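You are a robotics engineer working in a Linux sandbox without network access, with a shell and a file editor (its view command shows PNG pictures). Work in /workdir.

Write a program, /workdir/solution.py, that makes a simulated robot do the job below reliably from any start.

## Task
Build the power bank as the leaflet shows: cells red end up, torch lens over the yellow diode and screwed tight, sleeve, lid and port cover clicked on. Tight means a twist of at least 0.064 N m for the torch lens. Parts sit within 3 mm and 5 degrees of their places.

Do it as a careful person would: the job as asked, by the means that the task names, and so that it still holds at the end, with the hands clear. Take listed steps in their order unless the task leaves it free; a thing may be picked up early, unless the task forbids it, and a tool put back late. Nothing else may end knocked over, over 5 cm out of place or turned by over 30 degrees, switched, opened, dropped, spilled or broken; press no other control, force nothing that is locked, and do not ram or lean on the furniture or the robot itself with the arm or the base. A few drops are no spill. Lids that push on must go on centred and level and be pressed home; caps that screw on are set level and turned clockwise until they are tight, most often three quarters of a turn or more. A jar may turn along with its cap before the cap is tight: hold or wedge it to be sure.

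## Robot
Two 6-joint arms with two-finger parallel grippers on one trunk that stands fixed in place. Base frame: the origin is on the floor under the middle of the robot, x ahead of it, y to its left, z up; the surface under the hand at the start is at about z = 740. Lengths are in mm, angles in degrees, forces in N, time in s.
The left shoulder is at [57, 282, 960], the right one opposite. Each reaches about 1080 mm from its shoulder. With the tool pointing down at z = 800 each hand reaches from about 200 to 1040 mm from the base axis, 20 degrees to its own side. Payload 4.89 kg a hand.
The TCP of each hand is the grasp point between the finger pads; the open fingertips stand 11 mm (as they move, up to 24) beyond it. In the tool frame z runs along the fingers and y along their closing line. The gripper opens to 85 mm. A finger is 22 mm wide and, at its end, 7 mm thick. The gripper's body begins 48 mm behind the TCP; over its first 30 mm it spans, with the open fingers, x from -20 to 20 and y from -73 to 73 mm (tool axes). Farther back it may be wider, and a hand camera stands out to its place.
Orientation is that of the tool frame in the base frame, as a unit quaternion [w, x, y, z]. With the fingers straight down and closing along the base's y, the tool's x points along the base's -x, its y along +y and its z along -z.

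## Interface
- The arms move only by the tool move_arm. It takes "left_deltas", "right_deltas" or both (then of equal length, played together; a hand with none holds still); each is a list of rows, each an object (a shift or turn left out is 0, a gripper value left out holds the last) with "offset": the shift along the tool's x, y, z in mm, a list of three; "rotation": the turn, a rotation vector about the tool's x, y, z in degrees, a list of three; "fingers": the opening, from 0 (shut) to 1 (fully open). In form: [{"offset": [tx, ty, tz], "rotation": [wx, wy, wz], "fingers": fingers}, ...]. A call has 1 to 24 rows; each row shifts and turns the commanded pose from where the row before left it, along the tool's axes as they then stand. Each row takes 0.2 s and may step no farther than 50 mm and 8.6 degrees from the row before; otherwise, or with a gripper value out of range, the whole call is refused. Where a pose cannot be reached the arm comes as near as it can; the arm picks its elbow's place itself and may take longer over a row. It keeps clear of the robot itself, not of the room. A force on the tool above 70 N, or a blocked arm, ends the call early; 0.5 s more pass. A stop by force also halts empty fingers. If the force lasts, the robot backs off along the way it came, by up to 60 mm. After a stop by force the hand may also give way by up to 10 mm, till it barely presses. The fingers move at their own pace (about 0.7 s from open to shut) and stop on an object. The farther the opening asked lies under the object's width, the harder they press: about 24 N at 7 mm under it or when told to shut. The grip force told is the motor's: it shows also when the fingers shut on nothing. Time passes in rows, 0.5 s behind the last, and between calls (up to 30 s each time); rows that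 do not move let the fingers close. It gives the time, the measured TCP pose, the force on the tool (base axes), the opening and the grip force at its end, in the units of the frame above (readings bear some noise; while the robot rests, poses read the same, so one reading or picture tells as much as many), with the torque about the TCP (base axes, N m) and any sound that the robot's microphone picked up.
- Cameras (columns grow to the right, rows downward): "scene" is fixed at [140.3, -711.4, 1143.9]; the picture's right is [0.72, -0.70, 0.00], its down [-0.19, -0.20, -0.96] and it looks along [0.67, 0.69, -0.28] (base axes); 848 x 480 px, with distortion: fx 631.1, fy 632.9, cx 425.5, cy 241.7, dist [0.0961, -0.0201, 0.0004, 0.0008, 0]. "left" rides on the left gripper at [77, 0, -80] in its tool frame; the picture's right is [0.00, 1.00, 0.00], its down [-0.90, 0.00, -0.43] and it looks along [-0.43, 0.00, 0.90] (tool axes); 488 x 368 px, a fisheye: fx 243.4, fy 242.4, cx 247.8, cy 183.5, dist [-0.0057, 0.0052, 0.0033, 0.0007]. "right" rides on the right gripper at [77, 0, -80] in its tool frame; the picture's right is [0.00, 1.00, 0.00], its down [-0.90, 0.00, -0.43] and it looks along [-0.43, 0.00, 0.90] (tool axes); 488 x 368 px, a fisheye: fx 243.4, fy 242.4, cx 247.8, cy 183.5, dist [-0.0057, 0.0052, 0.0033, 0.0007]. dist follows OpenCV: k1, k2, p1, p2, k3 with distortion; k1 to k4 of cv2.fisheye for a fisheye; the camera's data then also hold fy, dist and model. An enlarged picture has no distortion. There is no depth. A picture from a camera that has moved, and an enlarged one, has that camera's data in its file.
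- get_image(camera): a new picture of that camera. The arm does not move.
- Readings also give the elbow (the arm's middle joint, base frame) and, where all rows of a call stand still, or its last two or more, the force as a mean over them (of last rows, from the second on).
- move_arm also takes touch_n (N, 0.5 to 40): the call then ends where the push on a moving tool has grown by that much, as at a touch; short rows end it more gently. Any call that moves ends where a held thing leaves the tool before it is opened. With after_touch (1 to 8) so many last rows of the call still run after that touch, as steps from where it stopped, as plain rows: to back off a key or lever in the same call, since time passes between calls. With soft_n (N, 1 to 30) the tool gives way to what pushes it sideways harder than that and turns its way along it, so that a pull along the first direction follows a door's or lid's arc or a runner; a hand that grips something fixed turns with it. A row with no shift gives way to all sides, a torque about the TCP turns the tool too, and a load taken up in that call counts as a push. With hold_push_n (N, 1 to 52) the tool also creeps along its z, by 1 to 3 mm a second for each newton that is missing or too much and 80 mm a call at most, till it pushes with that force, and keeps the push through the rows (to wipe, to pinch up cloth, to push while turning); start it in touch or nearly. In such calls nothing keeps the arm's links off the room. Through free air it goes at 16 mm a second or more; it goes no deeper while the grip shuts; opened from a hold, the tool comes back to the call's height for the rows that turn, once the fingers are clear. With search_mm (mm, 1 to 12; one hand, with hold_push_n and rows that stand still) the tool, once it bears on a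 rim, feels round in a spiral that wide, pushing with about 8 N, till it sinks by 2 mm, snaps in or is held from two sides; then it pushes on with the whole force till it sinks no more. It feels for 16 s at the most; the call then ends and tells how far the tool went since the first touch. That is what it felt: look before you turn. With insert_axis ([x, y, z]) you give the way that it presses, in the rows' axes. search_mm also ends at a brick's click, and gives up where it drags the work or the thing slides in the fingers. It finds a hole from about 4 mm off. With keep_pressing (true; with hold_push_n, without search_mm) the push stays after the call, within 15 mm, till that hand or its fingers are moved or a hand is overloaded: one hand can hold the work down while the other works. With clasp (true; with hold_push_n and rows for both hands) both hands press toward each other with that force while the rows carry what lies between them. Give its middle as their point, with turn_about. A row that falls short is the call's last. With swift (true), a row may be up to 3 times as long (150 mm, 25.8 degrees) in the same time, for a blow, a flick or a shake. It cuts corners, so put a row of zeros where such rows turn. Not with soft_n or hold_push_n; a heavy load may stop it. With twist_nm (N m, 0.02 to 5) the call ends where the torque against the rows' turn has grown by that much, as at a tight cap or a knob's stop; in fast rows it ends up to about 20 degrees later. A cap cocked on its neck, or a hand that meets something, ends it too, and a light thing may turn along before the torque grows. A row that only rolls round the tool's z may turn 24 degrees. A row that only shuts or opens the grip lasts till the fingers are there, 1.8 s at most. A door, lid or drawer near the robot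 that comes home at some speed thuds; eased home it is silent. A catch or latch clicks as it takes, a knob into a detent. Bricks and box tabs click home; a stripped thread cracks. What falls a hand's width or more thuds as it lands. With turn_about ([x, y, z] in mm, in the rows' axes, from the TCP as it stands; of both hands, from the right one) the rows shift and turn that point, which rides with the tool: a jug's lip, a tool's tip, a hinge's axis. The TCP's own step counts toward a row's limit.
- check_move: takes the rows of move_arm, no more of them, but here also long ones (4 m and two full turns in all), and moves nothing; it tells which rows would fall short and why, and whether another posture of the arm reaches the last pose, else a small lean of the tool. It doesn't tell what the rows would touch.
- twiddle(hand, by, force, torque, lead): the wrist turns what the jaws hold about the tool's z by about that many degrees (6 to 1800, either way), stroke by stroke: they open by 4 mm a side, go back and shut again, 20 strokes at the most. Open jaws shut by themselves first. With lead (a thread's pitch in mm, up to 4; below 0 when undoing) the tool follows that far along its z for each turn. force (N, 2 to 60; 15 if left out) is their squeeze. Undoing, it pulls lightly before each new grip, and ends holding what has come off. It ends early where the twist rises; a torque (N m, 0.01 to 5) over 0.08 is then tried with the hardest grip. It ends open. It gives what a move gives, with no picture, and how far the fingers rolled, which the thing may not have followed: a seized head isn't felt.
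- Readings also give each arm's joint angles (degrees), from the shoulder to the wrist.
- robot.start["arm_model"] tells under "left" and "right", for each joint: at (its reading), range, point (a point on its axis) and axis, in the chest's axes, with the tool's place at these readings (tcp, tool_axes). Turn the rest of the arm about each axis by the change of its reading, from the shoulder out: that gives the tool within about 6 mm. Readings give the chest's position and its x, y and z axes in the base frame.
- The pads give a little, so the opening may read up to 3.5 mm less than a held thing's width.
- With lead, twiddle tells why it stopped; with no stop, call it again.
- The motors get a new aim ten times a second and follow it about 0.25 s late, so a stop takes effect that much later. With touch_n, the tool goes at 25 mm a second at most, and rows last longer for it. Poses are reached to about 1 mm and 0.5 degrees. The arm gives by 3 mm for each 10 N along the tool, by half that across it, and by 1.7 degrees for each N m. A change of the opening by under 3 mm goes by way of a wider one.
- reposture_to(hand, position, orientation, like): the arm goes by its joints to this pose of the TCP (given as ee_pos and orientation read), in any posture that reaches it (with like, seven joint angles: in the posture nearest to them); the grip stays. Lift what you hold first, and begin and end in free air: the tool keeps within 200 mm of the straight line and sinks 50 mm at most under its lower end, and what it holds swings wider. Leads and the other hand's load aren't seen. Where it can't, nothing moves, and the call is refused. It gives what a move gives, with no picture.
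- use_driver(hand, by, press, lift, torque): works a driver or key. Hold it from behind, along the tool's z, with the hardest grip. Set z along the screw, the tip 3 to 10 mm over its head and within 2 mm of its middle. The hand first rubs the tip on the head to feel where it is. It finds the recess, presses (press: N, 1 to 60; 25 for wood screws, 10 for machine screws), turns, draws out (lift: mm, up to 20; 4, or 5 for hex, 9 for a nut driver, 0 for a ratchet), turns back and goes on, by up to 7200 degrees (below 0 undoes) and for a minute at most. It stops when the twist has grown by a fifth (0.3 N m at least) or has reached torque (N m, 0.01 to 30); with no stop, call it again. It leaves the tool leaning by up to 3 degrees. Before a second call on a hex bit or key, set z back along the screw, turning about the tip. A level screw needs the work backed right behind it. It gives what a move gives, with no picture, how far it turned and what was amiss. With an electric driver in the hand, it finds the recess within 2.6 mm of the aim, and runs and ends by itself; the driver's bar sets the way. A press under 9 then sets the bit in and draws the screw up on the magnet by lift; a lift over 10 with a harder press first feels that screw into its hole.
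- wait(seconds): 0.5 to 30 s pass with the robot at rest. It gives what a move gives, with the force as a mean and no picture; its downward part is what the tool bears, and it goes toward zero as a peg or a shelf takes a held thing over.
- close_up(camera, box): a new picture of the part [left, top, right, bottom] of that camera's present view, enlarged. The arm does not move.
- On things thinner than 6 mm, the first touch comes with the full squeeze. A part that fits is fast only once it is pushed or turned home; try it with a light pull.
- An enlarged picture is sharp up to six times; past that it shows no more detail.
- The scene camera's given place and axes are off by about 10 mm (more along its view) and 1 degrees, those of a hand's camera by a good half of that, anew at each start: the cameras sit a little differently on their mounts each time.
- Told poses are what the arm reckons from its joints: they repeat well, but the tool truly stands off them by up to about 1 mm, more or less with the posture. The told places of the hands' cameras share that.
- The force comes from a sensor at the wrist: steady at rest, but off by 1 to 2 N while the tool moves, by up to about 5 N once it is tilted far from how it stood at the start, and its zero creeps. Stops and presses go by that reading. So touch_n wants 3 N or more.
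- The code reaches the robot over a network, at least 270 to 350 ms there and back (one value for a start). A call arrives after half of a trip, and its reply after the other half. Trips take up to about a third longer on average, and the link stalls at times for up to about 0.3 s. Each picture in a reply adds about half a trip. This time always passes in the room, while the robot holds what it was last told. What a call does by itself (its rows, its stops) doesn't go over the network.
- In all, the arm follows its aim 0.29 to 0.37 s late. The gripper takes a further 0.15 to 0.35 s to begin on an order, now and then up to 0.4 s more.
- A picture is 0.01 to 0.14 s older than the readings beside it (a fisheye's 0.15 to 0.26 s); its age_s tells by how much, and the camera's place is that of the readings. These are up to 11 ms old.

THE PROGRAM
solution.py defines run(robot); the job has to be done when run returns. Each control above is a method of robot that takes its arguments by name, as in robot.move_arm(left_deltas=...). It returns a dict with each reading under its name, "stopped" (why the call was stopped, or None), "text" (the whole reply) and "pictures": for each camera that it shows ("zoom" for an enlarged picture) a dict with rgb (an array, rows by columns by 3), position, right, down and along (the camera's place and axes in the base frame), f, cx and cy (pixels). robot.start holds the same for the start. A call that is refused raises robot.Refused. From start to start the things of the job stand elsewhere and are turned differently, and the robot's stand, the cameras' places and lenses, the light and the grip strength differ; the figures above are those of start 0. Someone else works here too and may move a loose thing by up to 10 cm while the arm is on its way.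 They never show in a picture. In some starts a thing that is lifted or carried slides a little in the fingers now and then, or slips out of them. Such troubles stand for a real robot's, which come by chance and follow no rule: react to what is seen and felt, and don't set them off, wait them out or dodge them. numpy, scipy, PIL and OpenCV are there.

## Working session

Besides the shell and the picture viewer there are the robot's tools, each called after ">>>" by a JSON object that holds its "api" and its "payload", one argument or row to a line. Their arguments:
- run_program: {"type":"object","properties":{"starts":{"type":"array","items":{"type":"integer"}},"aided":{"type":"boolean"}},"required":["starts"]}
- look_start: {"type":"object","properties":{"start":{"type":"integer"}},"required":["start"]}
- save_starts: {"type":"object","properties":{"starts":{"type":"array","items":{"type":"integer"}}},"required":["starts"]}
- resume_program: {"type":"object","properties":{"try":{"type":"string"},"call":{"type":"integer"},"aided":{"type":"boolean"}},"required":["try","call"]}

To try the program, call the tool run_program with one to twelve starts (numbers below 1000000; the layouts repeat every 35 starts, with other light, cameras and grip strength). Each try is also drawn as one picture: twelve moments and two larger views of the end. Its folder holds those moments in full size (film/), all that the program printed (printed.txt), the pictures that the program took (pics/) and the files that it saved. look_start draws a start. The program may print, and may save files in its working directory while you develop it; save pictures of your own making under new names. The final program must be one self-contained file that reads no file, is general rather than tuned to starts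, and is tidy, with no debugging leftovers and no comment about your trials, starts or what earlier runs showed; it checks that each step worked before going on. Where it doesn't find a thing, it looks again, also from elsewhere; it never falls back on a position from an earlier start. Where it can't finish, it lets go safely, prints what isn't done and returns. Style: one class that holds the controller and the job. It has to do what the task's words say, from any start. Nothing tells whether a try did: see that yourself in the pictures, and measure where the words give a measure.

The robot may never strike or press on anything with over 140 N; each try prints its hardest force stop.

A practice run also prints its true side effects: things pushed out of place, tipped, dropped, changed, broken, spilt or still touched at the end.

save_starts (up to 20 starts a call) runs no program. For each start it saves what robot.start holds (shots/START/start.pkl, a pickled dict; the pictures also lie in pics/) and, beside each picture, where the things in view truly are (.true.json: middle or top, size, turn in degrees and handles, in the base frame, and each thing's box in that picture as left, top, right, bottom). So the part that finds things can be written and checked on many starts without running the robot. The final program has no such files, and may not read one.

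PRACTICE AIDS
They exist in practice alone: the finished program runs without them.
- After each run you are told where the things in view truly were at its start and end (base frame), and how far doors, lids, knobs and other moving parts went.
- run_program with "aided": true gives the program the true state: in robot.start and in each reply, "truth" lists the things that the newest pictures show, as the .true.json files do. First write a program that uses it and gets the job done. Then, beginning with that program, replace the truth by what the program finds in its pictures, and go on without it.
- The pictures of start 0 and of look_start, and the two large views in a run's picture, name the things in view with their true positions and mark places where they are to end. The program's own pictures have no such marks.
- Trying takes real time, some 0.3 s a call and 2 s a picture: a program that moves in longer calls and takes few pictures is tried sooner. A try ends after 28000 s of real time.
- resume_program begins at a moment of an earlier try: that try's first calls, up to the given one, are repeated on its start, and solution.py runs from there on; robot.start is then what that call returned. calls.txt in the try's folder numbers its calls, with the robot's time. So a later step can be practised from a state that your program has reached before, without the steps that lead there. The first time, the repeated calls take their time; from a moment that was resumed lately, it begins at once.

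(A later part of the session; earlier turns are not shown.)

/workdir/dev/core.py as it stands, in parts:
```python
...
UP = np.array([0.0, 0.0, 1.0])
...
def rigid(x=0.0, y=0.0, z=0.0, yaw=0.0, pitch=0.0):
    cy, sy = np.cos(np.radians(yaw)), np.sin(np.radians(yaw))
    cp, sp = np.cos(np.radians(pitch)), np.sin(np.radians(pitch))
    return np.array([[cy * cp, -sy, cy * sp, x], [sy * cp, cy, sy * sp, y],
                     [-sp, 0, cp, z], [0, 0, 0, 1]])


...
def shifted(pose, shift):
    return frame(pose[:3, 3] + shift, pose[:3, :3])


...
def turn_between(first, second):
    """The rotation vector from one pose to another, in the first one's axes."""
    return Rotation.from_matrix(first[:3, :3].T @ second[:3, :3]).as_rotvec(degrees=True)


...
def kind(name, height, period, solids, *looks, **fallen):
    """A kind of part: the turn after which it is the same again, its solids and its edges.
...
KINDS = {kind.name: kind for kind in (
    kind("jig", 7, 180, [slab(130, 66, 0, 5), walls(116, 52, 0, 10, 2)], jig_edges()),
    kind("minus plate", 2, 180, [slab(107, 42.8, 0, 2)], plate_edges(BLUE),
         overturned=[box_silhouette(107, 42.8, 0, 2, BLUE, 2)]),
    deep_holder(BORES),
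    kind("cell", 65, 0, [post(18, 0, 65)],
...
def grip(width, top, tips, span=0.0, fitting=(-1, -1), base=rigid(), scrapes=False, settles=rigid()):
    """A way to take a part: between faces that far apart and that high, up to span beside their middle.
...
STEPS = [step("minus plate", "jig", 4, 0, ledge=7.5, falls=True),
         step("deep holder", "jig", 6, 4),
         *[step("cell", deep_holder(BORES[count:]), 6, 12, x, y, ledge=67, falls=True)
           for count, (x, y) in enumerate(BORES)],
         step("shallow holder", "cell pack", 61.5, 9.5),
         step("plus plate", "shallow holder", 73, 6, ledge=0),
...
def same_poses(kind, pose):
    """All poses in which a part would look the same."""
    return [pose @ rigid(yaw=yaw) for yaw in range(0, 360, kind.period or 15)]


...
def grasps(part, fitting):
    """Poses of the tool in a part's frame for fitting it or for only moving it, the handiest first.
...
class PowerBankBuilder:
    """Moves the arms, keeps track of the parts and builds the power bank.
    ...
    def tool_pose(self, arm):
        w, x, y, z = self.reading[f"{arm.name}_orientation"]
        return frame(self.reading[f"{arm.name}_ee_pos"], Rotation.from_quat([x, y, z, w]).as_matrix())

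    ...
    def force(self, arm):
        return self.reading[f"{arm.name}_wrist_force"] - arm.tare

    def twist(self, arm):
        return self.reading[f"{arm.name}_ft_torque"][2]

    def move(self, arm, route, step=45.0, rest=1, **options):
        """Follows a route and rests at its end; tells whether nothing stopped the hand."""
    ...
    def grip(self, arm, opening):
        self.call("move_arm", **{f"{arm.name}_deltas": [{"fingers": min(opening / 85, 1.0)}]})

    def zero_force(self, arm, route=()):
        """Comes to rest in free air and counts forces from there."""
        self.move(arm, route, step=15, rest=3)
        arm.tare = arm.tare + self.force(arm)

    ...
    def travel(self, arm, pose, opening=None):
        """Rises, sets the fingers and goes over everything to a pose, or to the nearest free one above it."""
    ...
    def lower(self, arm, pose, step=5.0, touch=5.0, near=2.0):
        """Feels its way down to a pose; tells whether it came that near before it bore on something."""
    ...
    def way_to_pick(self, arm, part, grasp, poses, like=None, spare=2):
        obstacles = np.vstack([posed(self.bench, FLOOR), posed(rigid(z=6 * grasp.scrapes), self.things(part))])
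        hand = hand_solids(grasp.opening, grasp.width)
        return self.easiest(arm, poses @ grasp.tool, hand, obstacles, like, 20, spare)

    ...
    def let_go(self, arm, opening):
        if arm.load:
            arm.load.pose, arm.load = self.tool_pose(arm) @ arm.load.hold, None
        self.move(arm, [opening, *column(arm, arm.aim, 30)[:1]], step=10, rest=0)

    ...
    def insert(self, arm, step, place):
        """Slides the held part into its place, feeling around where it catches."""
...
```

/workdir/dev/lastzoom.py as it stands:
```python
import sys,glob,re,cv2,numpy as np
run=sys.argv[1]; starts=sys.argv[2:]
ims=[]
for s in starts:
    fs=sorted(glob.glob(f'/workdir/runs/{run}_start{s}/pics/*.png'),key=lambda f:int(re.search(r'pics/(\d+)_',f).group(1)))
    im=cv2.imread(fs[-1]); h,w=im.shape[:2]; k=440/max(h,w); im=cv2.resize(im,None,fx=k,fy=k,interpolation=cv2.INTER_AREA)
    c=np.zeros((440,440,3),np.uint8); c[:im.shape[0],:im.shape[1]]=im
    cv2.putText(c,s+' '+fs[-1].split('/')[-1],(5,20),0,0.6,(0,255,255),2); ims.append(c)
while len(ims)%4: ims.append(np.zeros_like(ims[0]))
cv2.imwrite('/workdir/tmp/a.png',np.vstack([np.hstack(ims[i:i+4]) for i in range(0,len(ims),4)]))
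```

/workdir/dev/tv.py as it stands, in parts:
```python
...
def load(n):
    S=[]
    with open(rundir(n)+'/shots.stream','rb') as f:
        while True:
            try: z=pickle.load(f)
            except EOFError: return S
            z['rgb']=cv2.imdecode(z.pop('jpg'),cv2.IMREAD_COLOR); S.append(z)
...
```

>>> {"api": "run_program", "payload": {
  "starts": [226,236,237,238,239,240,241,242,243,244,245,246]
}}

```text
start 226: the program ran to its end; ended at 1036 s after 376 calls; force stops 0; side effects: none; picture: runs/062_start226/film.png
truly, at the start (base frame, mm): minus plate middle [810.0, -250.0, 757.0], turned -90.0 degrees; deep cell holder middle [745.0, -114.0, 762.0], turned -28.0 degrees; battery cell middle [795.0, 205.0, 780.0], turned -90.0 degrees; battery cell middle [795.0, 163.0, 780.0], turned -43.0 degrees; battery cell middle [795.0, 121.0, 780.0], turned 4.0 degrees; battery cell middle [795.0, 79.0, 780.0], turned 51.0 degrees; battery cell middle [795.0, 37.0, 780.0], turned 98.0 degrees; battery cell middle [855.0, 205.0, 780.0], turned 145.0 degrees; battery cell middle [855.0, 163.0, 780.0], turned -168.0 degrees; battery cell middle [855.0, 121.0, 780.0], turned -121.0 degrees; battery cell middle [855.0, 79.0, 780.0], turned -74.0 degrees; battery cell middle [855.0, 37.0, 780.0], turned -27.0 degrees; shallow cell holder middle [700.0, -226.0, 754.0], turned -37.0 degrees; plus plate middle [892.0, -390.0, 757.0], turned -90.0 degrees; circuit board middle [975.0, -250.0, 760.0], turned -90.0 degrees; case sleeve middle [965.0, 190.0, 785.0], turned -90.0 degrees
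truly, at the end (base frame, mm): minus plate middle [915.0, -94.0, 753.0], turned -90.0 degrees; deep cell holder middle [915.0, -94.0, 769.0], turned 90.0 degrees; battery cell middle [903.0, -138.0, 786.0], turned -82.0 degrees; battery cell middle [904.0, -95.0, 786.0], turned -71.0 degrees; battery cell middle [904.0, -51.0, 786.0], turned -22.0 degrees; battery cell middle [925.0, -116.0, 786.0], turned 29.0 degrees; battery cell middle [926.0, -73.0, 786.0], turned 73.0 degrees; battery cell middle [904.0, -116.0, 786.0], turned 133.0 degrees; battery cell middle [904.0, -73.0, 786.0], turned 161.0 degrees; battery cell middle [925.0, -137.0, 786.0], turned -156.0 degrees; battery cell middle [925.0, -95.0, 786.0], turned -112.0 degrees; battery cell middle [926.0, -51.0, 786.0], turned -47.0 degrees; shallow cell holder middle [915.0, -94.0, 819.0], turned -90.0 degrees; plus plate middle [915.0, -94.0, 822.0], turned -90.0 degrees; case sleeve middle [915.0, -95.0, 795.0], turned -90.0 degrees; top lid middle [915.0, -95.0, 836.0], turned -90.0 degrees
Trying again: the cell did not go in.
The power bank is built.

start 236: the program ran to its end; ended at 1060 s after 362 calls; force stops 0; side effects: none; picture: runs/062_start236/film.png
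truly, at the start (base frame, mm): minus plate middle [760.0, -200.0, 757.0], turned -90.0 degrees; deep cell holder middle [616.0, -215.0, 755.0], turned 116.0 degrees; battery cell middle [745.0, 255.0, 780.0], turned -90.0 degrees; battery cell middle [745.0, 213.0, 780.0], turned -43.0 degrees; battery cell middle [745.0, 171.0, 780.0], turned 4.0 degrees; battery cell middle [745.0, 129.0, 780.0], turned 51.0 degrees; battery cell middle [745.0, 87.0, 780.0], turned 98.0 degrees; battery cell middle [805.0, 255.0, 780.0], turned 145.0 degrees; battery cell middle [805.0, 213.0, 780.0], turned -168.0 degrees; battery cell middle [805.0, 171.0, 780.0], turned -121.0 degrees; battery cell middle [805.0, 129.0, 780.0], turned -74.0 degrees; battery cell middle [805.0, 87.0, 780.0], turned -27.0 degrees; shallow cell holder middle [702.0, -65.0, 757.0], turned 65.0 degrees; plus plate middle [842.0, -340.0, 757.0], turned -90.0 degrees; circuit board middle [925.0, -200.0, 760.0], turned -90.0 degrees; case sleeve middle [915.0, 240.0, 785.0], turned -90.0 degrees
truly, at the end (base frame, mm): minus plate middle [866.0, -45.0, 753.0], turned -91.0 degrees; deep cell holder middle [864.0, -45.0, 769.0], turned 90.0 degrees; battery cell middle [853.0, -88.0, 786.0], turned -121.0 degrees; battery cell middle [854.0, -45.0, 786.0], turned -26.0 degrees; battery cell middle [854.0, -2.0, 786.0], turned -19.0 degrees; battery cell middle [875.0, -67.0, 786.0], turned 32.0 degrees; battery cell middle [875.0, -24.0, 786.0], turned 91.0 degrees; battery cell middle [854.0, -66.0, 786.0], turned 116.0 degrees; battery cell middle [854.0, -24.0, 786.0], turned -154.0 degrees; battery cell middle [875.0, -89.0, 786.0], turned -157.0 degrees; battery cell middle [875.0, -45.0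, 786.0], turned -114.0 degrees; battery cell middle [876.0, -2.0, 786.0], turned -51.0 degrees; shallow cell holder middle [864.0, -45.0, 819.0], turned 90.0 degrees; plus plate middle [864.0, -45.0, 822.0], turned -90.0 degrees; circuit board middle [865.0, -45.0, 826.0], turned -90.0 degrees; case sleeve middle [865.0, -45.0, 795.0], turned -90.0 degrees
Trying again: the deep holder was not caught.
Trying again: the port cover left the fingers.
The power bank is built.

start 237: the program ran to its end; ended at 935 s after 330 calls; force stops 0; side effects: none; picture: runs/062_start237/film.png
truly, at the start (base frame, mm): minus plate middle [810.0, -300.0, 757.0], turned -90.0 degrees; deep cell holder middle [828.0, -145.0, 763.0], turned 111.0 degrees; battery cell middle [795.0, 155.0, 780.0], turned -90.0 degrees; battery cell middle [795.0, 113.0, 780.0], turned -43.0 degrees; battery cell middle [795.0, 71.0, 780.0], turned 4.0 degrees; battery cell middle [795.0, 29.0, 780.0], turned 51.0 degrees; battery cell middle [795.0, -13.0, 780.0], turned 98.0 degrees; battery cell middle [855.0, 155.0, 780.0], turned 145.0 degrees; battery cell middle [855.0, 113.0, 780.0], turned -168.0 degrees; battery cell middle [855.0, 71.0, 780.0], turned -121.0 degrees; battery cell middle [855.0, 29.0, 780.0], turned -74.0 degrees; battery cell middle [855.0, -13.0, 780.0], turned -27.0 degrees; shallow cell holder middle [695.0, -41.0, 750.0], turned 53.0 degrees; plus plate middle [892.0, -440.0, 757.0], turned -90.0 degrees; circuit board middle [975.0, -300.0, 760.0], turned -90.0 degrees; case sleeve middle [965.0, 140.0, 785.0], turned -90.0 degrees
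truly, at the end (base frame, mm): minus plate middle [915.0, -144.0, 753.0], turned -90.0 degrees; deep cell holder middle [915.0, -145.0, 769.0], turned 89.0 degrees; battery cell middle [905.0, -188.0, 786.0], turned -114.0 degrees; battery cell middle [905.0, -145.0, 786.0], turned -69.0 degrees; battery cell middle [905.0, -102.0, 786.0], turned -18.0 degrees; battery cell middle [926.0, -167.0, 786.0], turned 30.0 degrees; battery cell middle [926.0, -124.0, 786.0], turned 76.0 degrees; battery cell middle [904.0, -167.0, 786.0], turned 135.0 degrees; battery cell middle [905.0, -124.0, 786.0], turned 159.0 degrees; battery cell middle [926.0, -188.0, 786.0], turned -155.0 degrees; battery cell middle [926.0, -145.0, 786.0], turned -115.0 degrees; battery cell middle [927.0, -102.0, 786.0], turned -67.0 degrees; shallow cell holder middle [916.0, -145.0, 819.0], turned 89.0 degrees; plus plate middle [916.0, -146.0, 822.0], turned -91.0 degrees; circuit board middle [916.0, -146.0, 826.0], turned -91.0 degrees; case sleeve middle [915.0, -145.0, 795.0], turned -91.0 degrees
The power bank is built.

start 238: the program ran to its end; ended at 1065 s after 381 calls; force stops 0; side effects: none; picture: runs/062_start238/film.png
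truly, at the start (base frame, mm): minus plate middle [760.0, -100.0, 757.0], turned -90.0 degrees; deep cell holder middle [657.0, -76.0, 759.0], turned 45.0 degrees; battery cell middle [745.0, 355.0, 780.0], turned -90.0 degrees; battery cell middle [745.0, 313.0, 780.0], turned -43.0 degrees; battery cell middle [745.0, 271.0, 780.0], turned 4.0 degrees; battery cell middle [745.0, 229.0, 780.0], turned 51.0 degrees; battery cell middle [745.0, 187.0, 780.0], turned 98.0 degrees; battery cell middle [805.0, 355.0, 780.0], turned 145.0 degrees; battery cell middle [805.0, 313.0, 780.0], turned -168.0 degrees; battery cell middle [805.0, 271.0, 780.0], turned -121.0 degrees; battery cell middle [805.0, 229.0, 780.0], turned -74.0 degrees; battery cell middle [805.0, 187.0, 780.0], turned -27.0 degrees; shallow cell holder middle [637.0, 154.0, 750.0], turned 78.0 degrees; plus plate middle [842.0, -240.0, 757.0], turned -90.0 degrees; circuit board middle [925.0, -100.0, 760.0], turned -90.0 degrees; case sleeve middle [915.0, 340.0, 785.0], turned -90.0 degrees
truly, at the end (base frame, mm): minus plate middle [867.0, 55.0, 753.0], turned -90.0 degrees; deep cell holder middle [866.0, 55.0, 769.0], turned 90.0 degrees; battery cell middle [855.0, 12.0, 786.0], turned -120.0 degrees; battery cell middle [855.0, 55.0, 786.0], turned -100.0 degrees; battery cell middle [855.0, 98.0, 786.0], turned 40.0 degrees; battery cell middle [876.0, 33.0, 786.0], turned 34.0 degrees; battery cell middle [876.0, 77.0, 786.0], turned 83.0 degrees; battery cell middle [855.0, 34.0, 786.0], turned 133.0 degrees; battery cell middle [855.0, 77.0, 786.0], turned 132.0 degrees; battery cell middle [876.0, 12.0, 786.0], turned -112.0 degrees; battery cell middle [876.0, 55.0, 786.0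], turned -83.0 degrees; battery cell middle [876.0, 98.0, 786.0], turned -41.0 degrees; shallow cell holder middle [865.0, 55.0, 819.0], turned 90.0 degrees; plus plate middle [866.0, 55.0, 822.0], turned -90.0 degrees; circuit board middle [866.0, 55.0, 826.0], turned -90.0 degrees; case sleeve middle [865.0, 55.0, 795.0], turned -90.0 degrees
Trying again: the cell left the fingers.
Trying again: the torch lens is not fast yet.
The power bank is built.

start 239: the program ran to its end; ended at 871 s after 316 calls; force stops 0; side effects: none; picture: runs/062_start239/film.png
truly, at the start (base frame, mm): minus plate middle [760.0, -200.0, 757.0], turned -90.0 degrees; deep cell holder middle [642.0, -105.0, 755.0], turned 60.0 degrees; battery cell middle [745.0, 255.0, 780.0], turned -90.0 degrees; battery cell middle [745.0, 213.0, 780.0], turned -43.0 degrees; battery cell middle [745.0, 171.0, 780.0], turned 4.0 degrees; battery cell middle [745.0, 129.0, 780.0], turned 51.0 degrees; battery cell middle [745.0, 87.0, 780.0], turned 98.0 degrees; battery cell middle [805.0, 255.0, 780.0], turned 145.0 degrees; battery cell middle [805.0, 213.0, 780.0], turned -168.0 degrees; battery cell middle [805.0, 171.0, 780.0], turned -121.0 degrees; battery cell middle [805.0, 129.0, 780.0], turned -74.0 degrees; battery cell middle [805.0, 87.0, 780.0], turned -27.0 degrees; shallow cell holder middle [693.0, 5.0, 756.0], turned -170.0 degrees; plus plate middle [842.0, -340.0, 757.0], turned -90.0 degrees; circuit board middle [925.0, -200.0, 760.0], turned -90.0 degrees; case sleeve middle [915.0, 240.0, 785.0], turned -90.0 degrees
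truly, at the end (base frame, mm): minus plate middle [865.0, -45.0, 753.0], turned -91.0 degrees; deep cell holder middle [865.0, -45.0, 769.0], turned 89.0 degrees; battery cell middle [853.0, -87.0, 786.0], turned -120.0 degrees; battery cell middle [854.0, -45.0, 786.0], turned -26.0 degrees; battery cell middle [855.0, -2.0, 786.0], turned -20.0 degrees; battery cell middle [875.0, -66.0, 786.0], turned 30.0 degrees; battery cell middle [876.0, -23.0, 786.0], turned 88.0 degrees; battery cell middle [853.0, -66.0, 786.0], turned 116.0 degrees; battery cell middle [855.0, -23.0, 786.0], turned -154.0 degrees; battery cell middle [875.0, -88.0, 786.0], turned -157.0 degrees; battery cell middle [875.0, -45.0, 786.0], turned -113.0 degrees; battery cell middle [876.0, -1.0, 786.0], turned -49.0 degrees; shallow cell holder middle [865.0, -45.0, 819.0], turned -91.0 degrees; plus plate middle [865.0, -44.0, 822.0], turned -91.0 degrees; circuit board middle [864.0, -44.0, 826.0], turned -91.0 degrees; case sleeve middle [865.0, -45.0, 795.0], turned -91.0 degrees
The power bank is built.

start 240: the program ran to its end; ended at 1110 s after 387 calls; force stops 0; side effects: none; picture: runs/062_start240/film.png
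truly, at the start (base frame, mm): minus plate middle [760.0, -150.0, 757.0], turned -90.0 degrees; deep cell holder middle [651.0, -70.0, 759.0], turned -146.0 degrees; battery cell middle [745.0, 305.0, 780.0], turned -90.0 degrees; battery cell middle [745.0, 263.0, 780.0], turned -43.0 degrees; battery cell middle [745.0, 221.0, 780.0], turned 4.0 degrees; battery cell middle [745.0, 179.0, 780.0], turned 51.0 degrees; battery cell middle [745.0, 137.0, 780.0], turned 98.0 degrees; battery cell middle [805.0, 305.0, 780.0], turned 145.0 degrees; battery cell middle [805.0, 263.0, 780.0], turned -168.0 degrees; battery cell middle [805.0, 221.0, 780.0], turned -121.0 degrees; battery cell middle [805.0, 179.0, 780.0], turned -74.0 degrees; battery cell middle [805.0, 137.0, 780.0], turned -27.0 degrees; shallow cell holder middle [842.0, -150.0, 758.0], turned -90.0 degrees; plus plate middle [842.0, -290.0, 757.0], turned -90.0 degrees; circuit board middle [925.0, -150.0, 760.0], turned -90.0 degrees; case sleeve middle [915.0, 290.0, 785.0], turned -90.0 degrees
truly, at the end (base frame, mm): minus plate middle [864.0, 6.0, 753.0], turned -90.0 degrees; deep cell holder middle [865.0, 5.0, 769.0], turned -90.0 degrees; battery cell middle [854.0, -17.0, 786.0], turned -105.0 degrees; battery cell middle [855.0, 26.0, 786.0], turned -11.0 degrees; battery cell middle [875.0, -17.0, 786.0], turned -52.0 degrees; battery cell middle [854.0, -38.0, 786.0], turned 104.0 degrees; battery cell middle [876.0, 48.0, 786.0], turned 119.0 degrees; battery cell middle [854.0, 5.0, 786.0], turned 133.0 degrees; battery cell middle [875.0, -38.0, 786.0], turned 131.0 degrees; battery cell middle [876.0, 5.0, 786.0], turned -104.0 degrees; battery cell middle [876.0, 26.0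, 786.0], turned -67.0 degrees; battery cell middle [855.0, 48.0, 786.0], turned -25.0 degrees; shallow cell holder middle [865.0, 5.0, 819.0], turned -90.0 degrees; plus plate middle [865.0, 5.0, 822.0], turned -90.0 degrees; circuit board middle [864.0, 5.0, 826.0], turned -90.0 degrees; case sleeve middle [865.0, 6.0, 795.0], turned -91.0 degrees
Trying again: the cell was not seen in the fingers.
Trying again: the cell left the fingers.
Trying again: the cell left the fingers.
The power bank is built.

start 241: the program ran to its end; ended at 969 s after 356 calls; force stops 0; side effects: none; picture: runs/062_start241/film.png
truly, at the start (base frame, mm): minus plate middle [810.0, -250.0, 757.0], turned -90.0 degrees; deep cell holder middle [783.0, -117.0, 763.0], turned 64.0 degrees; battery cell middle [795.0, 205.0, 780.0], turned -90.0 degrees; battery cell middle [795.0, 163.0, 780.0], turned -43.0 degrees; battery cell middle [795.0, 121.0, 780.0], turned 4.0 degrees; battery cell middle [795.0, 79.0, 780.0], turned 51.0 degrees; battery cell middle [795.0, 37.0, 780.0], turned 98.0 degrees; battery cell middle [855.0, 205.0, 780.0], turned 145.0 degrees; battery cell middle [855.0, 163.0, 780.0], turned -168.0 degrees; battery cell middle [855.0, 121.0, 780.0], turned -121.0 degrees; battery cell middle [855.0, 79.0, 780.0], turned -74.0 degrees; battery cell middle [855.0, 37.0, 780.0], turned -27.0 degrees; shallow cell holder middle [753.0, -365.0, 758.0], turned 150.0 degrees; plus plate middle [892.0, -390.0, 757.0], turned -90.0 degrees; circuit board middle [975.0, -250.0, 760.0], turned -90.0 degrees; case sleeve middle [965.0, 190.0, 785.0], turned -90.0 degrees
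truly, at the end (base frame, mm): minus plate middle [916.0, -95.0, 753.0], turned -90.0 degrees; deep cell holder middle [916.0, -95.0, 769.0], turned 90.0 degrees; battery cell middle [904.0, -138.0, 786.0], turned -113.0 degrees; battery cell middle [905.0, -95.0, 786.0], turned -70.0 degrees; battery cell middle [905.0, -52.0, 786.0], turned -21.0 degrees; battery cell middle [926.0, -117.0, 786.0], turned 31.0 degrees; battery cell middle [927.0, -74.0, 786.0], turned 75.0 degrees; battery cell middle [905.0, -117.0, 786.0], turned 133.0 degrees; battery cell middle [905.0, -74.0, 786.0], turned 159.0 degrees; battery cell middle [926.0, -138.0, 786.0], turned -157.0 degrees; battery cell middle [927.0, -52.0, 786.0], turned -48.0 degrees; shallow cell holder middle [916.0, -95.0, 819.0], turned 90.0 degrees; plus plate middle [916.0, -95.0, 822.0], turned -90.0 degrees; circuit board middle [916.0, -95.0, 826.0], turned -90.0 degrees; case sleeve middle [915.0, -95.0, 795.0], turned -90.0 degrees; top lid middle [915.0, -95.0, 836.0], turned -90.0 degrees
The power bank is built.

start 242: the program ran to its end; ended at 960 s after 340 calls; force stops 0; side effects: none; picture: runs/062_start242/film.png
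truly, at the start (base frame, mm): minus plate middle [760.0, -200.0, 757.0], turned -90.0 degrees; deep cell holder middle [724.0, -330.0, 763.0], turned 13.0 degrees; battery cell middle [745.0, 255.0, 780.0], turned -90.0 degrees; battery cell middle [745.0, 213.0, 780.0], turned -43.0 degrees; battery cell middle [745.0, 171.0, 780.0], turned 4.0 degrees; battery cell middle [745.0, 129.0, 780.0], turned 51.0 degrees; battery cell middle [745.0, 87.0, 780.0], turned 98.0 degrees; battery cell middle [805.0, 255.0, 780.0], turned 145.0 degrees; battery cell middle [805.0, 213.0, 780.0], turned -168.0 degrees; battery cell middle [805.0, 171.0, 780.0], turned -121.0 degrees; battery cell middle [805.0, 129.0, 780.0], turned -74.0 degrees; battery cell middle [837.0, 67.0, 780.0], turned -89.0 degrees; shallow cell holder middle [672.0, -58.0, 754.0], turned 106.0 degrees; plus plate middle [842.0, -340.0, 757.0], turned -90.0 degrees; circuit board middle [925.0, -200.0, 760.0], turned -90.0 degrees; case sleeve middle [915.0, 240.0, 785.0], turned -90.0 degrees
truly, at the end (base frame, mm): minus plate middle [865.0, -44.0, 753.0], turned -90.0 degrees; deep cell holder middle [864.0, -44.0, 769.0], turned 89.0 degrees; battery cell middle [853.0, -87.0, 786.0], turned -120.0 degrees; battery cell middle [853.0, -44.0, 786.0], turned -26.0 degrees; battery cell middle [854.0, -1.0, 786.0], turned -22.0 degrees; battery cell middle [875.0, -66.0, 786.0], turned 29.0 degrees; battery cell middle [875.0, -23.0, 786.0], turned 90.0 degrees; battery cell middle [853.0, -66.0, 786.0], turned 120.0 degrees; battery cell middle [854.0, -23.0, 786.0], turned -154.0 degrees; battery cell middle [874.0, -87.0, 786.0], turned -156.0 degrees; battery cell middle [875.0, -44.0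, 786.0], turned -113.0 degrees; shallow cell holder middle [864.0, -44.0, 819.0], turned 89.0 degrees; plus plate middle [864.0, -44.0, 822.0], turned -91.0 degrees; circuit board middle [864.0, -44.0, 826.0], turned -91.0 degrees; case sleeve middle [865.0, -45.0, 795.0], turned -91.0 degrees; top lid middle [865.0, -45.0, 836.0], turned -91.0 degrees
Trying again: the torch lens was not caught.
The power bank is built.

start 243: the program ran to its end; ended at 925 s after 348 calls; force stops 0; side effects: none; picture: runs/062_start243/film.png
truly, at the start (base frame, mm): minus plate middle [760.0, -250.0, 757.0], turned -90.0 degrees; deep cell holder middle [665.0, -141.0, 755.0], turned 73.0 degrees; battery cell middle [745.0, 205.0, 780.0], turned -90.0 degrees; battery cell middle [745.0, 163.0, 780.0], turned -43.0 degrees; battery cell middle [745.0, 121.0, 780.0], turned 4.0 degrees; battery cell middle [745.0, 79.0, 780.0], turned 51.0 degrees; battery cell middle [745.0, 37.0, 780.0], turned 98.0 degrees; battery cell middle [805.0, 205.0, 780.0], turned 145.0 degrees; battery cell middle [805.0, 163.0, 780.0], turned -168.0 degrees; battery cell middle [805.0, 121.0, 780.0], turned -121.0 degrees; battery cell middle [805.0, 79.0, 780.0], turned -74.0 degrees; battery cell middle [805.0, 37.0, 780.0], turned -27.0 degrees; shallow cell holder middle [616.0, -345.0, 750.0], turned 81.0 degrees; plus plate middle [842.0, -390.0, 757.0], turned -90.0 degrees; circuit board middle [925.0, -250.0, 760.0], turned -90.0 degrees; case sleeve middle [915.0, 190.0, 785.0], turned -90.0 degrees
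truly, at the end (base frame, mm): minus plate middle [866.0, -94.0, 753.0], turned -90.0 degrees; deep cell holder middle [866.0, -94.0, 769.0], turned 90.0 degrees; battery cell middle [855.0, -137.0, 786.0], turned -111.0 degrees; battery cell middle [855.0, -94.0, 786.0], turned -69.0 degrees; battery cell middle [855.0, -51.0, 786.0], turned -20.0 degrees; battery cell middle [876.0, -116.0, 786.0], turned 31.0 degrees; battery cell middle [876.0, -73.0, 786.0], turned 74.0 degrees; battery cell middle [855.0, -116.0, 786.0], turned 134.0 degrees; battery cell middle [855.0, -73.0, 786.0], turned 159.0 degrees; battery cell middle [876.0, -94.0, 786.0], turned -113.0 degrees; battery cell middle [876.0, -51.0, 786.0], turned -50.0 degrees; shallow cell holder middle [866.0, -94.0, 819.0], turned 90.0 degrees; plus plate middle [866.0, -94.0, 822.0], turned -90.0 degrees; circuit board middle [866.0, -94.0, 826.0], turned -89.0 degrees; case sleeve middle [865.0, -94.0, 795.0], turned -89.0 degrees; top lid middle [866.0, -94.0, 837.0], turned -89.0 degrees
Trying again: the sleeve is not fast yet.
The power bank is built.

start 244: the program ran to its end; ended at 894 s after 321 calls; force stops 0; side effects: none; picture: runs/062_start244/film.png
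truly, at the start (base frame, mm): minus plate middle [760.0, -200.0, 757.0], turned -90.0 degrees; deep cell holder middle [675.0, -370.0, 760.0], turned 19.0 degrees; battery cell middle [745.0, 255.0, 780.0], turned -90.0 degrees; battery cell middle [745.0, 213.0, 780.0], turned -43.0 degrees; battery cell middle [745.0, 171.0, 780.0], turned 4.0 degrees; battery cell middle [745.0, 129.0, 780.0], turned 51.0 degrees; battery cell middle [745.0, 87.0, 780.0], turned 98.0 degrees; battery cell middle [805.0, 255.0, 780.0], turned 145.0 degrees; battery cell middle [805.0, 213.0, 780.0], turned -168.0 degrees; battery cell middle [805.0, 171.0, 780.0], turned -121.0 degrees; battery cell middle [805.0, 129.0, 780.0], turned -74.0 degrees; battery cell middle [805.0, 87.0, 780.0], turned -27.0 degrees; shallow cell holder middle [647.0, -203.0, 750.0], turned -95.0 degrees; plus plate middle [842.0, -340.0, 757.0], turned -90.0 degrees; circuit board middle [925.0, -200.0, 760.0], turned -90.0 degrees; case sleeve middle [915.0, 240.0, 785.0], turned -90.0 degrees
truly, at the end (base frame, mm): minus plate middle [866.0, -45.0, 753.0], turned -90.0 degrees; deep cell holder middle [864.0, -45.0, 769.0], turned 90.0 degrees; battery cell middle [853.0, -88.0, 786.0], turned -120.0 degrees; battery cell middle [853.0, -45.0, 786.0], turned -25.0 degrees; battery cell middle [854.0, -2.0, 786.0], turned -20.0 degrees; battery cell middle [875.0, -66.0, 786.0], turned 30.0 degrees; battery cell middle [875.0, -23.0, 786.0], turned 89.0 degrees; battery cell middle [853.0, -67.0, 786.0], turned 116.0 degrees; battery cell middle [854.0, -23.0, 786.0], turned -154.0 degrees; battery cell middle [875.0, -88.0, 786.0], turned -155.0 degrees; battery cell middle [875.0,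 -45.0, 786.0], turned -112.0 degrees; battery cell middle [875.0, -2.0, 786.0], turned -49.0 degrees; shallow cell holder middle [864.0, -45.0, 819.0], turned -90.0 degrees; plus plate middle [865.0, -45.0, 822.0], turned -90.0 degrees; circuit board middle [864.0, -45.0, 826.0], turned -90.0 degrees; case sleeve middle [865.0, -45.0, 795.0], turned -90.0 degrees
The power bank is built.

start 245: the program ran to its end; ended at 1055 s after 360 calls; force stops 0; side effects: none; picture: runs/062_start245/film.png
truly, at the start (base frame, mm): minus plate middle [760.0, -200.0, 757.0], turned -90.0 degrees; deep cell holder middle [755.0, -356.0, 763.0], turned -87.0 degrees; battery cell middle [745.0, 255.0, 780.0], turned -90.0 degrees; battery cell middle [745.0, 213.0, 780.0], turned -43.0 degrees; battery cell middle [745.0, 171.0, 780.0], turned 4.0 degrees; battery cell middle [745.0, 129.0, 780.0], turned 51.0 degrees; battery cell middle [745.0, 87.0, 780.0], turned 98.0 degrees; battery cell middle [805.0, 255.0, 780.0], turned 145.0 degrees; battery cell middle [805.0, 213.0, 780.0], turned -168.0 degrees; battery cell middle [805.0, 171.0, 780.0], turned -121.0 degrees; battery cell middle [805.0, 129.0, 780.0], turned -74.0 degrees; battery cell middle [805.0, 87.0, 780.0], turned -27.0 degrees; shallow cell holder middle [634.0, -77.0, 750.0], turned 63.0 degrees; plus plate middle [842.0, -340.0, 757.0], turned -90.0 degrees; circuit board middle [925.0, -200.0, 760.0], turned -90.0 degrees; case sleeve middle [915.0, 240.0, 785.0], turned -90.0 degrees
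truly, at the end (base frame, mm): minus plate middle [865.0, -44.0, 753.0], turned -90.0 degrees; deep cell holder middle [865.0, -46.0, 769.0], turned 90.0 degrees; battery cell middle [853.0, -88.0, 786.0], turned -120.0 degrees; battery cell middle [854.0, -45.0, 786.0], turned -27.0 degrees; battery cell middle [854.0, -2.0, 786.0], turned -22.0 degrees; battery cell middle [876.0, -67.0, 786.0], turned 30.0 degrees; battery cell middle [876.0, -24.0, 786.0], turned 90.0 degrees; battery cell middle [854.0, -67.0, 786.0], turned 119.0 degrees; battery cell middle [854.0, -24.0, 786.0], turned -154.0 degrees; battery cell middle [875.0, -88.0, 786.0], turned -156.0 degrees; battery cell middle [876.0, -45.0, 786.0], turned -111.0 degrees; battery cell middle [876.0, -2.0, 786.0], turned -40.0 degrees; shallow cell holder middle [865.0, -46.0, 819.0], turned 90.0 degrees; plus plate middle [864.0, -45.0, 822.0], turned -90.0 degrees; circuit board middle [865.0, -45.0, 826.0], turned -90.0 degrees; case sleeve middle [865.0, -45.0, 795.0], turned -90.0 degrees
Trying again: the cell left the fingers.
Trying again: the shallow holder was not caught.
The power bank is built.

start 246: the program ran to its end; ended at 931 s after 336 calls; force stops 0; side effects: none; picture: runs/062_start246/film.png
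truly, at the start (base frame, mm): minus plate middle [760.0, -200.0, 757.0], turned -90.0 degrees; deep cell holder middle [760.0, -340.0, 763.0], turned -90.0 degrees; battery cell middle [745.0, 255.0, 780.0], turned -90.0 degrees; battery cell middle [745.0, 213.0, 780.0], turned -43.0 degrees; battery cell middle [745.0, 171.0, 780.0], turned 4.0 degrees; battery cell middle [745.0, 129.0, 780.0], turned 51.0 degrees; battery cell middle [745.0, 87.0, 780.0], turned 98.0 degrees; battery cell middle [805.0, 255.0, 780.0], turned 145.0 degrees; battery cell middle [805.0, 213.0, 780.0], turned -168.0 degrees; battery cell middle [805.0, 171.0, 780.0], turned -121.0 degrees; battery cell middle [805.0, 129.0, 780.0], turned -74.0 degrees; battery cell middle [805.0, 87.0, 780.0], turned -27.0 degrees; shallow cell holder middle [652.0, 51.0, 754.0], turned -174.0 degrees; plus plate middle [842.0, -340.0, 757.0], turned -90.0 degrees; circuit board middle [925.0, -200.0, 760.0], turned -90.0 degrees; case sleeve middle [915.0, 240.0, 785.0], turned -90.0 degrees
truly, at the end (base frame, mm): minus plate middle [865.0, -44.0, 753.0], turned -91.0 degrees; deep cell holder middle [864.0, -44.0, 769.0], turned -90.0 degrees; battery cell middle [853.0, -88.0, 786.0], turned -120.0 degrees; battery cell middle [853.0, -45.0, 786.0], turned -26.0 degrees; battery cell middle [854.0, -2.0, 786.0], turned -22.0 degrees; battery cell middle [875.0, -66.0, 786.0], turned 29.0 degrees; battery cell middle [875.0, -23.0, 786.0], turned 88.0 degrees; battery cell middle [853.0, -66.0, 786.0], turned 134.0 degrees; battery cell middle [854.0, -23.0, 786.0], turned -154.0 degrees; battery cell middle [875.0, -88.0, 786.0], turned -156.0 degrees; battery cell middle [875.0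, -44.0, 786.0], turned -104.0 degrees; shallow cell holder middle [864.0, -45.0, 819.0], turned -90.0 degrees; plus plate middle [864.0, -45.0, 822.0], turned -90.0 degrees; circuit board middle [864.0, -45.0, 826.0], turned -90.0 degrees; case sleeve middle [865.0, -44.0, 795.0], turned -90.0 degrees; top lid middle [865.0, -44.0, 836.0], turned -90.0 degrees
Trying again: the cell left the fingers.
The power bank is built.
```

```bash
cd /workdir; python dev/lastzoom.py 062 226 236 237 238 239 240 241 242 243 244 245 246; awk '$1>=255' runs/062_start243/calls.txt | awk '{printf "%s:%s ", $1, substr($4,1,4)}'
```

```text
255:move 256:move 257:move 258:move 259:move 260:move 261:move 262:clos 263:move 264:move 265:move 266:move 267:move 268:move 269:move 270:move 271:move 272:move 273:move 274:move 275:move 276:move 277:move 278:move 279:clos 280:move 281:clos 282:move 283:move 284:move 285:clos 286:move 287:move 288:move 289:move 290:move 291:move 292:move 293:move 294:move 295:move 296:move 297:move 298:move 299:move 300:move 301:move 302:move 303:move 304:clos 305:move 306:move 307:clos 308:move 309:clos 310:move 311:move 312:move 313:clos 314:move 315:move 316:move 317:twid 318:twid 319:twid 320:move 321:move 322:move 323:move 324:move 325:move 326:move 327:move 328:move 329:move 330:move 331:clos 332:move 333:clos 334:move 335:clos 336:move 337:move 338:move 339:move 340:clos 341:move 342:move 343:move 344:move 345:move 346:clos 347:move 348:move 
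```

View /workdir/tmp/a.png

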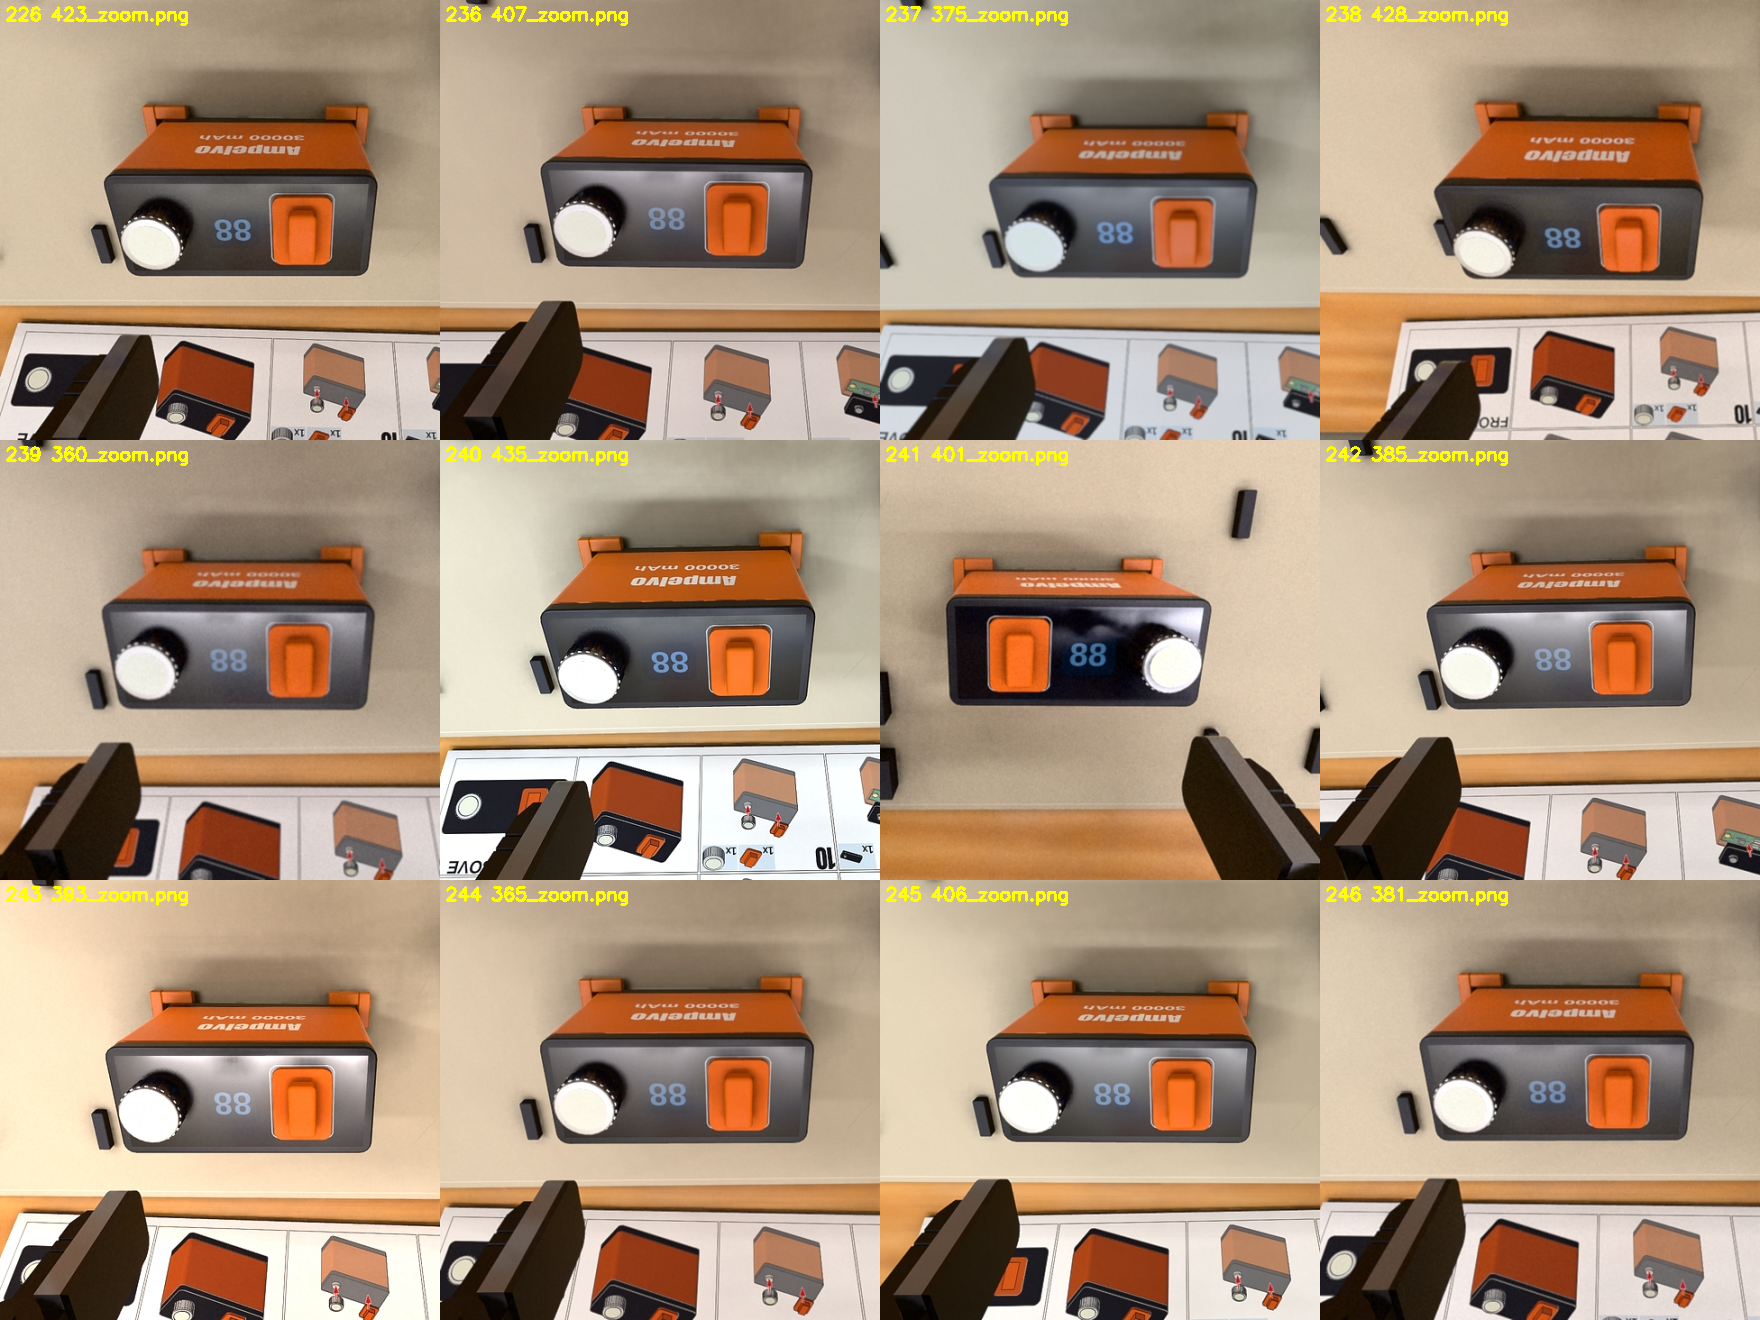

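```bash
cd /workdir; cat dev/wrapper_solution.py; ls shots | head -5; python - <<'EOF'
import pickle,glob,json
s=pickle.load(open(sorted(glob.glob('/workdir/shots/*/start.pkl'))[0],'rb')); print(s.keys())
f=sorted(glob.glob('/workdir/shots/*/pics/*.true.json'))[0]; print(open(f).read()[:700])
EOF
cat > dev/probe.py <<'EOF'
import sys,pickle,glob
sys.path.insert(0,'/workdir/dev')
from core import *
np.set_printoptions(precision=2,suppress=True,linewidth=160)
def run(robot):
    s0=pickle.load(open(sorted(glob.glob('/workdir/shots/*/start.pkl'))[0],'rb'))
    pics={}; T=[]
    for c in ('right','left','scene'):
        r=robot.get_image(camera=c); pics.update(r['pictures']); t=r.get('truth') or []; T+=t if isinstance(t,list) else t.get('things',[])
    st=dict(robot.wait(seconds=0.5)); st['pictures']=pics; st['arm_model']=s0['arm_model']; st.setdefault('chest position',s0['chest position'])
    b=PowerBankBuilder(Record(start=st)); b.robot=robot
    t={x['name']:np.array(x['centre'],float) for x in T}
    for n in t:
        if any(k in n for k in('lid','lens','cover','sleeve','bottom')): print(n,t[n])
    mid=t['case sleeve']; b.bench=rigid(mid[0],mid[1],748); b.stack=b.bench@rigid(yaw=-90)
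    b.parts=[Record(kind=KINDS[n],pose=b.stack@[s for s in STEPS if s.name==n][0].offset,fitted=True) for n in('sleeve','lid','torch lens','port cover')]
    b.missing=lambda n:0
    arm=b.arms[0]
    for name,width in(('torch lens',25),('port cover',12)):
        part=[p for p in b.parts if p.kind.name==name][0]
        g=grasps(part,True)[0]; _,tool=b.way_to_pick(arm,part,g,same_poses(part.kind,part.pose))
        b.travel(arm,tool,g.opening); print(name,'reached',b.lower(arm,tool)); b.zero_force(arm); t0=b.twist(arm); z0=b.tool_pose(arm)[2,3]
        b.grip(arm,width-5.5); rest=arm.aim
        if name=='torch lens':
            tw=[]; y0=b.tool_pose(arm)
            for k in range(8):
                b.move(arm,[arm.aim@rigid(yaw=1)],rest=6); tw.append((round(turn_between(y0,b.tool_pose(arm))[2],1),round(b.twist(arm)-t0,3)))
                if tw[-1][1]>0.1: break
            print('turn,twist',tw); b.move(arm,[rest],rest=3)
        F=[]
        for k in range(6):
            b.move(arm,[shifted(arm.aim,0.7*UP)],rest=4); F.append((round(b.tool_pose(arm)[2,3]-z0,1),round(b.force(arm)[2],1)))
            if F[-1][1]<(-4 if width>20 else -2): break
        print('rise,pull',F,b.sounds); b.move(arm,[rest],rest=3); b.let_go(arm,width+14)
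    b.travel(arm,arm.home)
EOF
cp dev/probe.py solution.py
```

```text
import sys; sys.path.insert(0,'/workdir/dev')
import wrap
def run(robot):
    wrap.main(robot)
0
1
10
11
12
dict_keys(['stopped', 'text', 'time', 'left_ee_pos', 'left_orientation', 'left_wrist_force', 'left_ft_torque', 'left_grip_width', 'left_grip_force', 'left_joint angles', 'left_elbow', 'right_ee_pos', 'right_orientation', 'right_wrist_force', 'right_ft_torque', 'right_grip_width', 'right_grip_force', 'right_joint angles', 'right_elbow', 'chest position', 'chest axes', 'pictures', 'arm_model'])
{"time_s": 0.0, "things": [{"name": "minus plate", "centre": [760.0, -200.0, 757.0], "size": [107.0, 43.0, 2.0], "yaw": -90.0, "tilt": 0, "foot_top_z": [756.0, 758.0], "box": [7, 194, 40, 214]}, {"name": "deep cell holder", "centre": [755.0, -356.0, 763.0], "size": [110.0, 46.0, 30.0], "yaw": -87.0, "tilt": 0, "foot_top_z": [748.0, 778.0], "box": [-29, 187, 5, 214]}, {"name": "battery cell", "centre": [745.0, 255.0, 780.0], "size": [18.0, 18.0, 65.0], "yaw": -90.0, "tilt": 0, "foot_top_z": [748.0, 813.0], "box": [222, 203, 238, 233]}, {"name": "battery cell", "centre": [745.0, 213.0, 780.0], "size": [18.0, 18.0, 65.0], "yaw": -43.0, "tilt": 0, "foot_top_z": [748.0, 813.0], "box": [191, 202, 
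```

>>> {"api": "resume_program", "payload": {
  "try": "062_start243",
  "call": 348,
  "aided": true
}}

```text
start 243: the program ran to its end; ended at 998 s after 36 calls; force stops 0; side effects: none; picture: runs/063_start243/film.png
truly, at the start (base frame, mm): minus plate middle [760.0, -250.0, 757.0], turned -90.0 degrees; deep cell holder middle [665.0, -141.0, 755.0], turned 73.0 degrees; battery cell middle [745.0, 205.0, 780.0], turned -90.0 degrees; battery cell middle [745.0, 163.0, 780.0], turned -43.0 degrees; battery cell middle [745.0, 121.0, 780.0], turned 4.0 degrees; battery cell middle [745.0, 79.0, 780.0], turned 51.0 degrees; battery cell middle [745.0, 37.0, 780.0], turned 98.0 degrees; battery cell middle [805.0, 205.0, 780.0], turned 145.0 degrees; battery cell middle [805.0, 163.0, 780.0], turned -168.0 degrees; battery cell middle [805.0, 121.0, 780.0], turned -121.0 degrees; battery cell middle [805.0, 79.0, 780.0], turned -74.0 degrees; battery cell middle [805.0, 37.0, 780.0], turned -27.0 degrees; shallow cell holder middle [616.0, -345.0, 750.0], turned 81.0 degrees; plus plate middle [842.0, -390.0, 757.0], turned -90.0 degrees; circuit board middle [925.0, -250.0, 760.0], turned -90.0 degrees; case sleeve middle [915.0, 190.0, 785.0], turned -90.0 degrees
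truly, at the end (base frame, mm): case sleeve middle [865.0, -94.0, 795.0], turned -89.0 degrees; top lid middle [865.0, -94.0, 837.0], turned -90.0 degrees; torch lens middle [865.0, -132.0, 848.0], turned -1.0 degrees; port cover middle [865.0, -68.0, 847.0], turned 90.0 degrees
case sleeve [865. -94. 795.]
top lid [866. -94. 837.]
torch lens [ 866. -132.  848.]
port cover [865. -68. 847.]
torch lens reached True
turn,twist [(np.float64(0.9), 0.03), (np.float64(1.8), 0.05), (np.float64(2.7), 0.05), (np.float64(3.7), 0.06), (np.float64(5.0), 0.06), (np.float64(5.7), 0.13)]
rise,pull [(np.float64(-0.6), np.float64(0.2)), (np.float64(0.3), np.float64(-0.5)), (np.float64(1.2), np.float64(-0.5)), (np.float64(1.9), np.float64(-0.6)), (np.float64(2.7), np.float64(-0.8)), (np.float64(3.3), np.float64(-0.8))] []
port cover reached True
rise,pull [(np.float64(0.5), np.float64(-0.1)), (np.float64(0.5), np.float64(-0.4)), (np.float64(1.6), np.float64(-0.4)), (np.float64(2.4), np.float64(-1.1)), (np.float64(3.0), np.float64(-1.2)), (np.float64(4.0), np.float64(-1.0))] []
```

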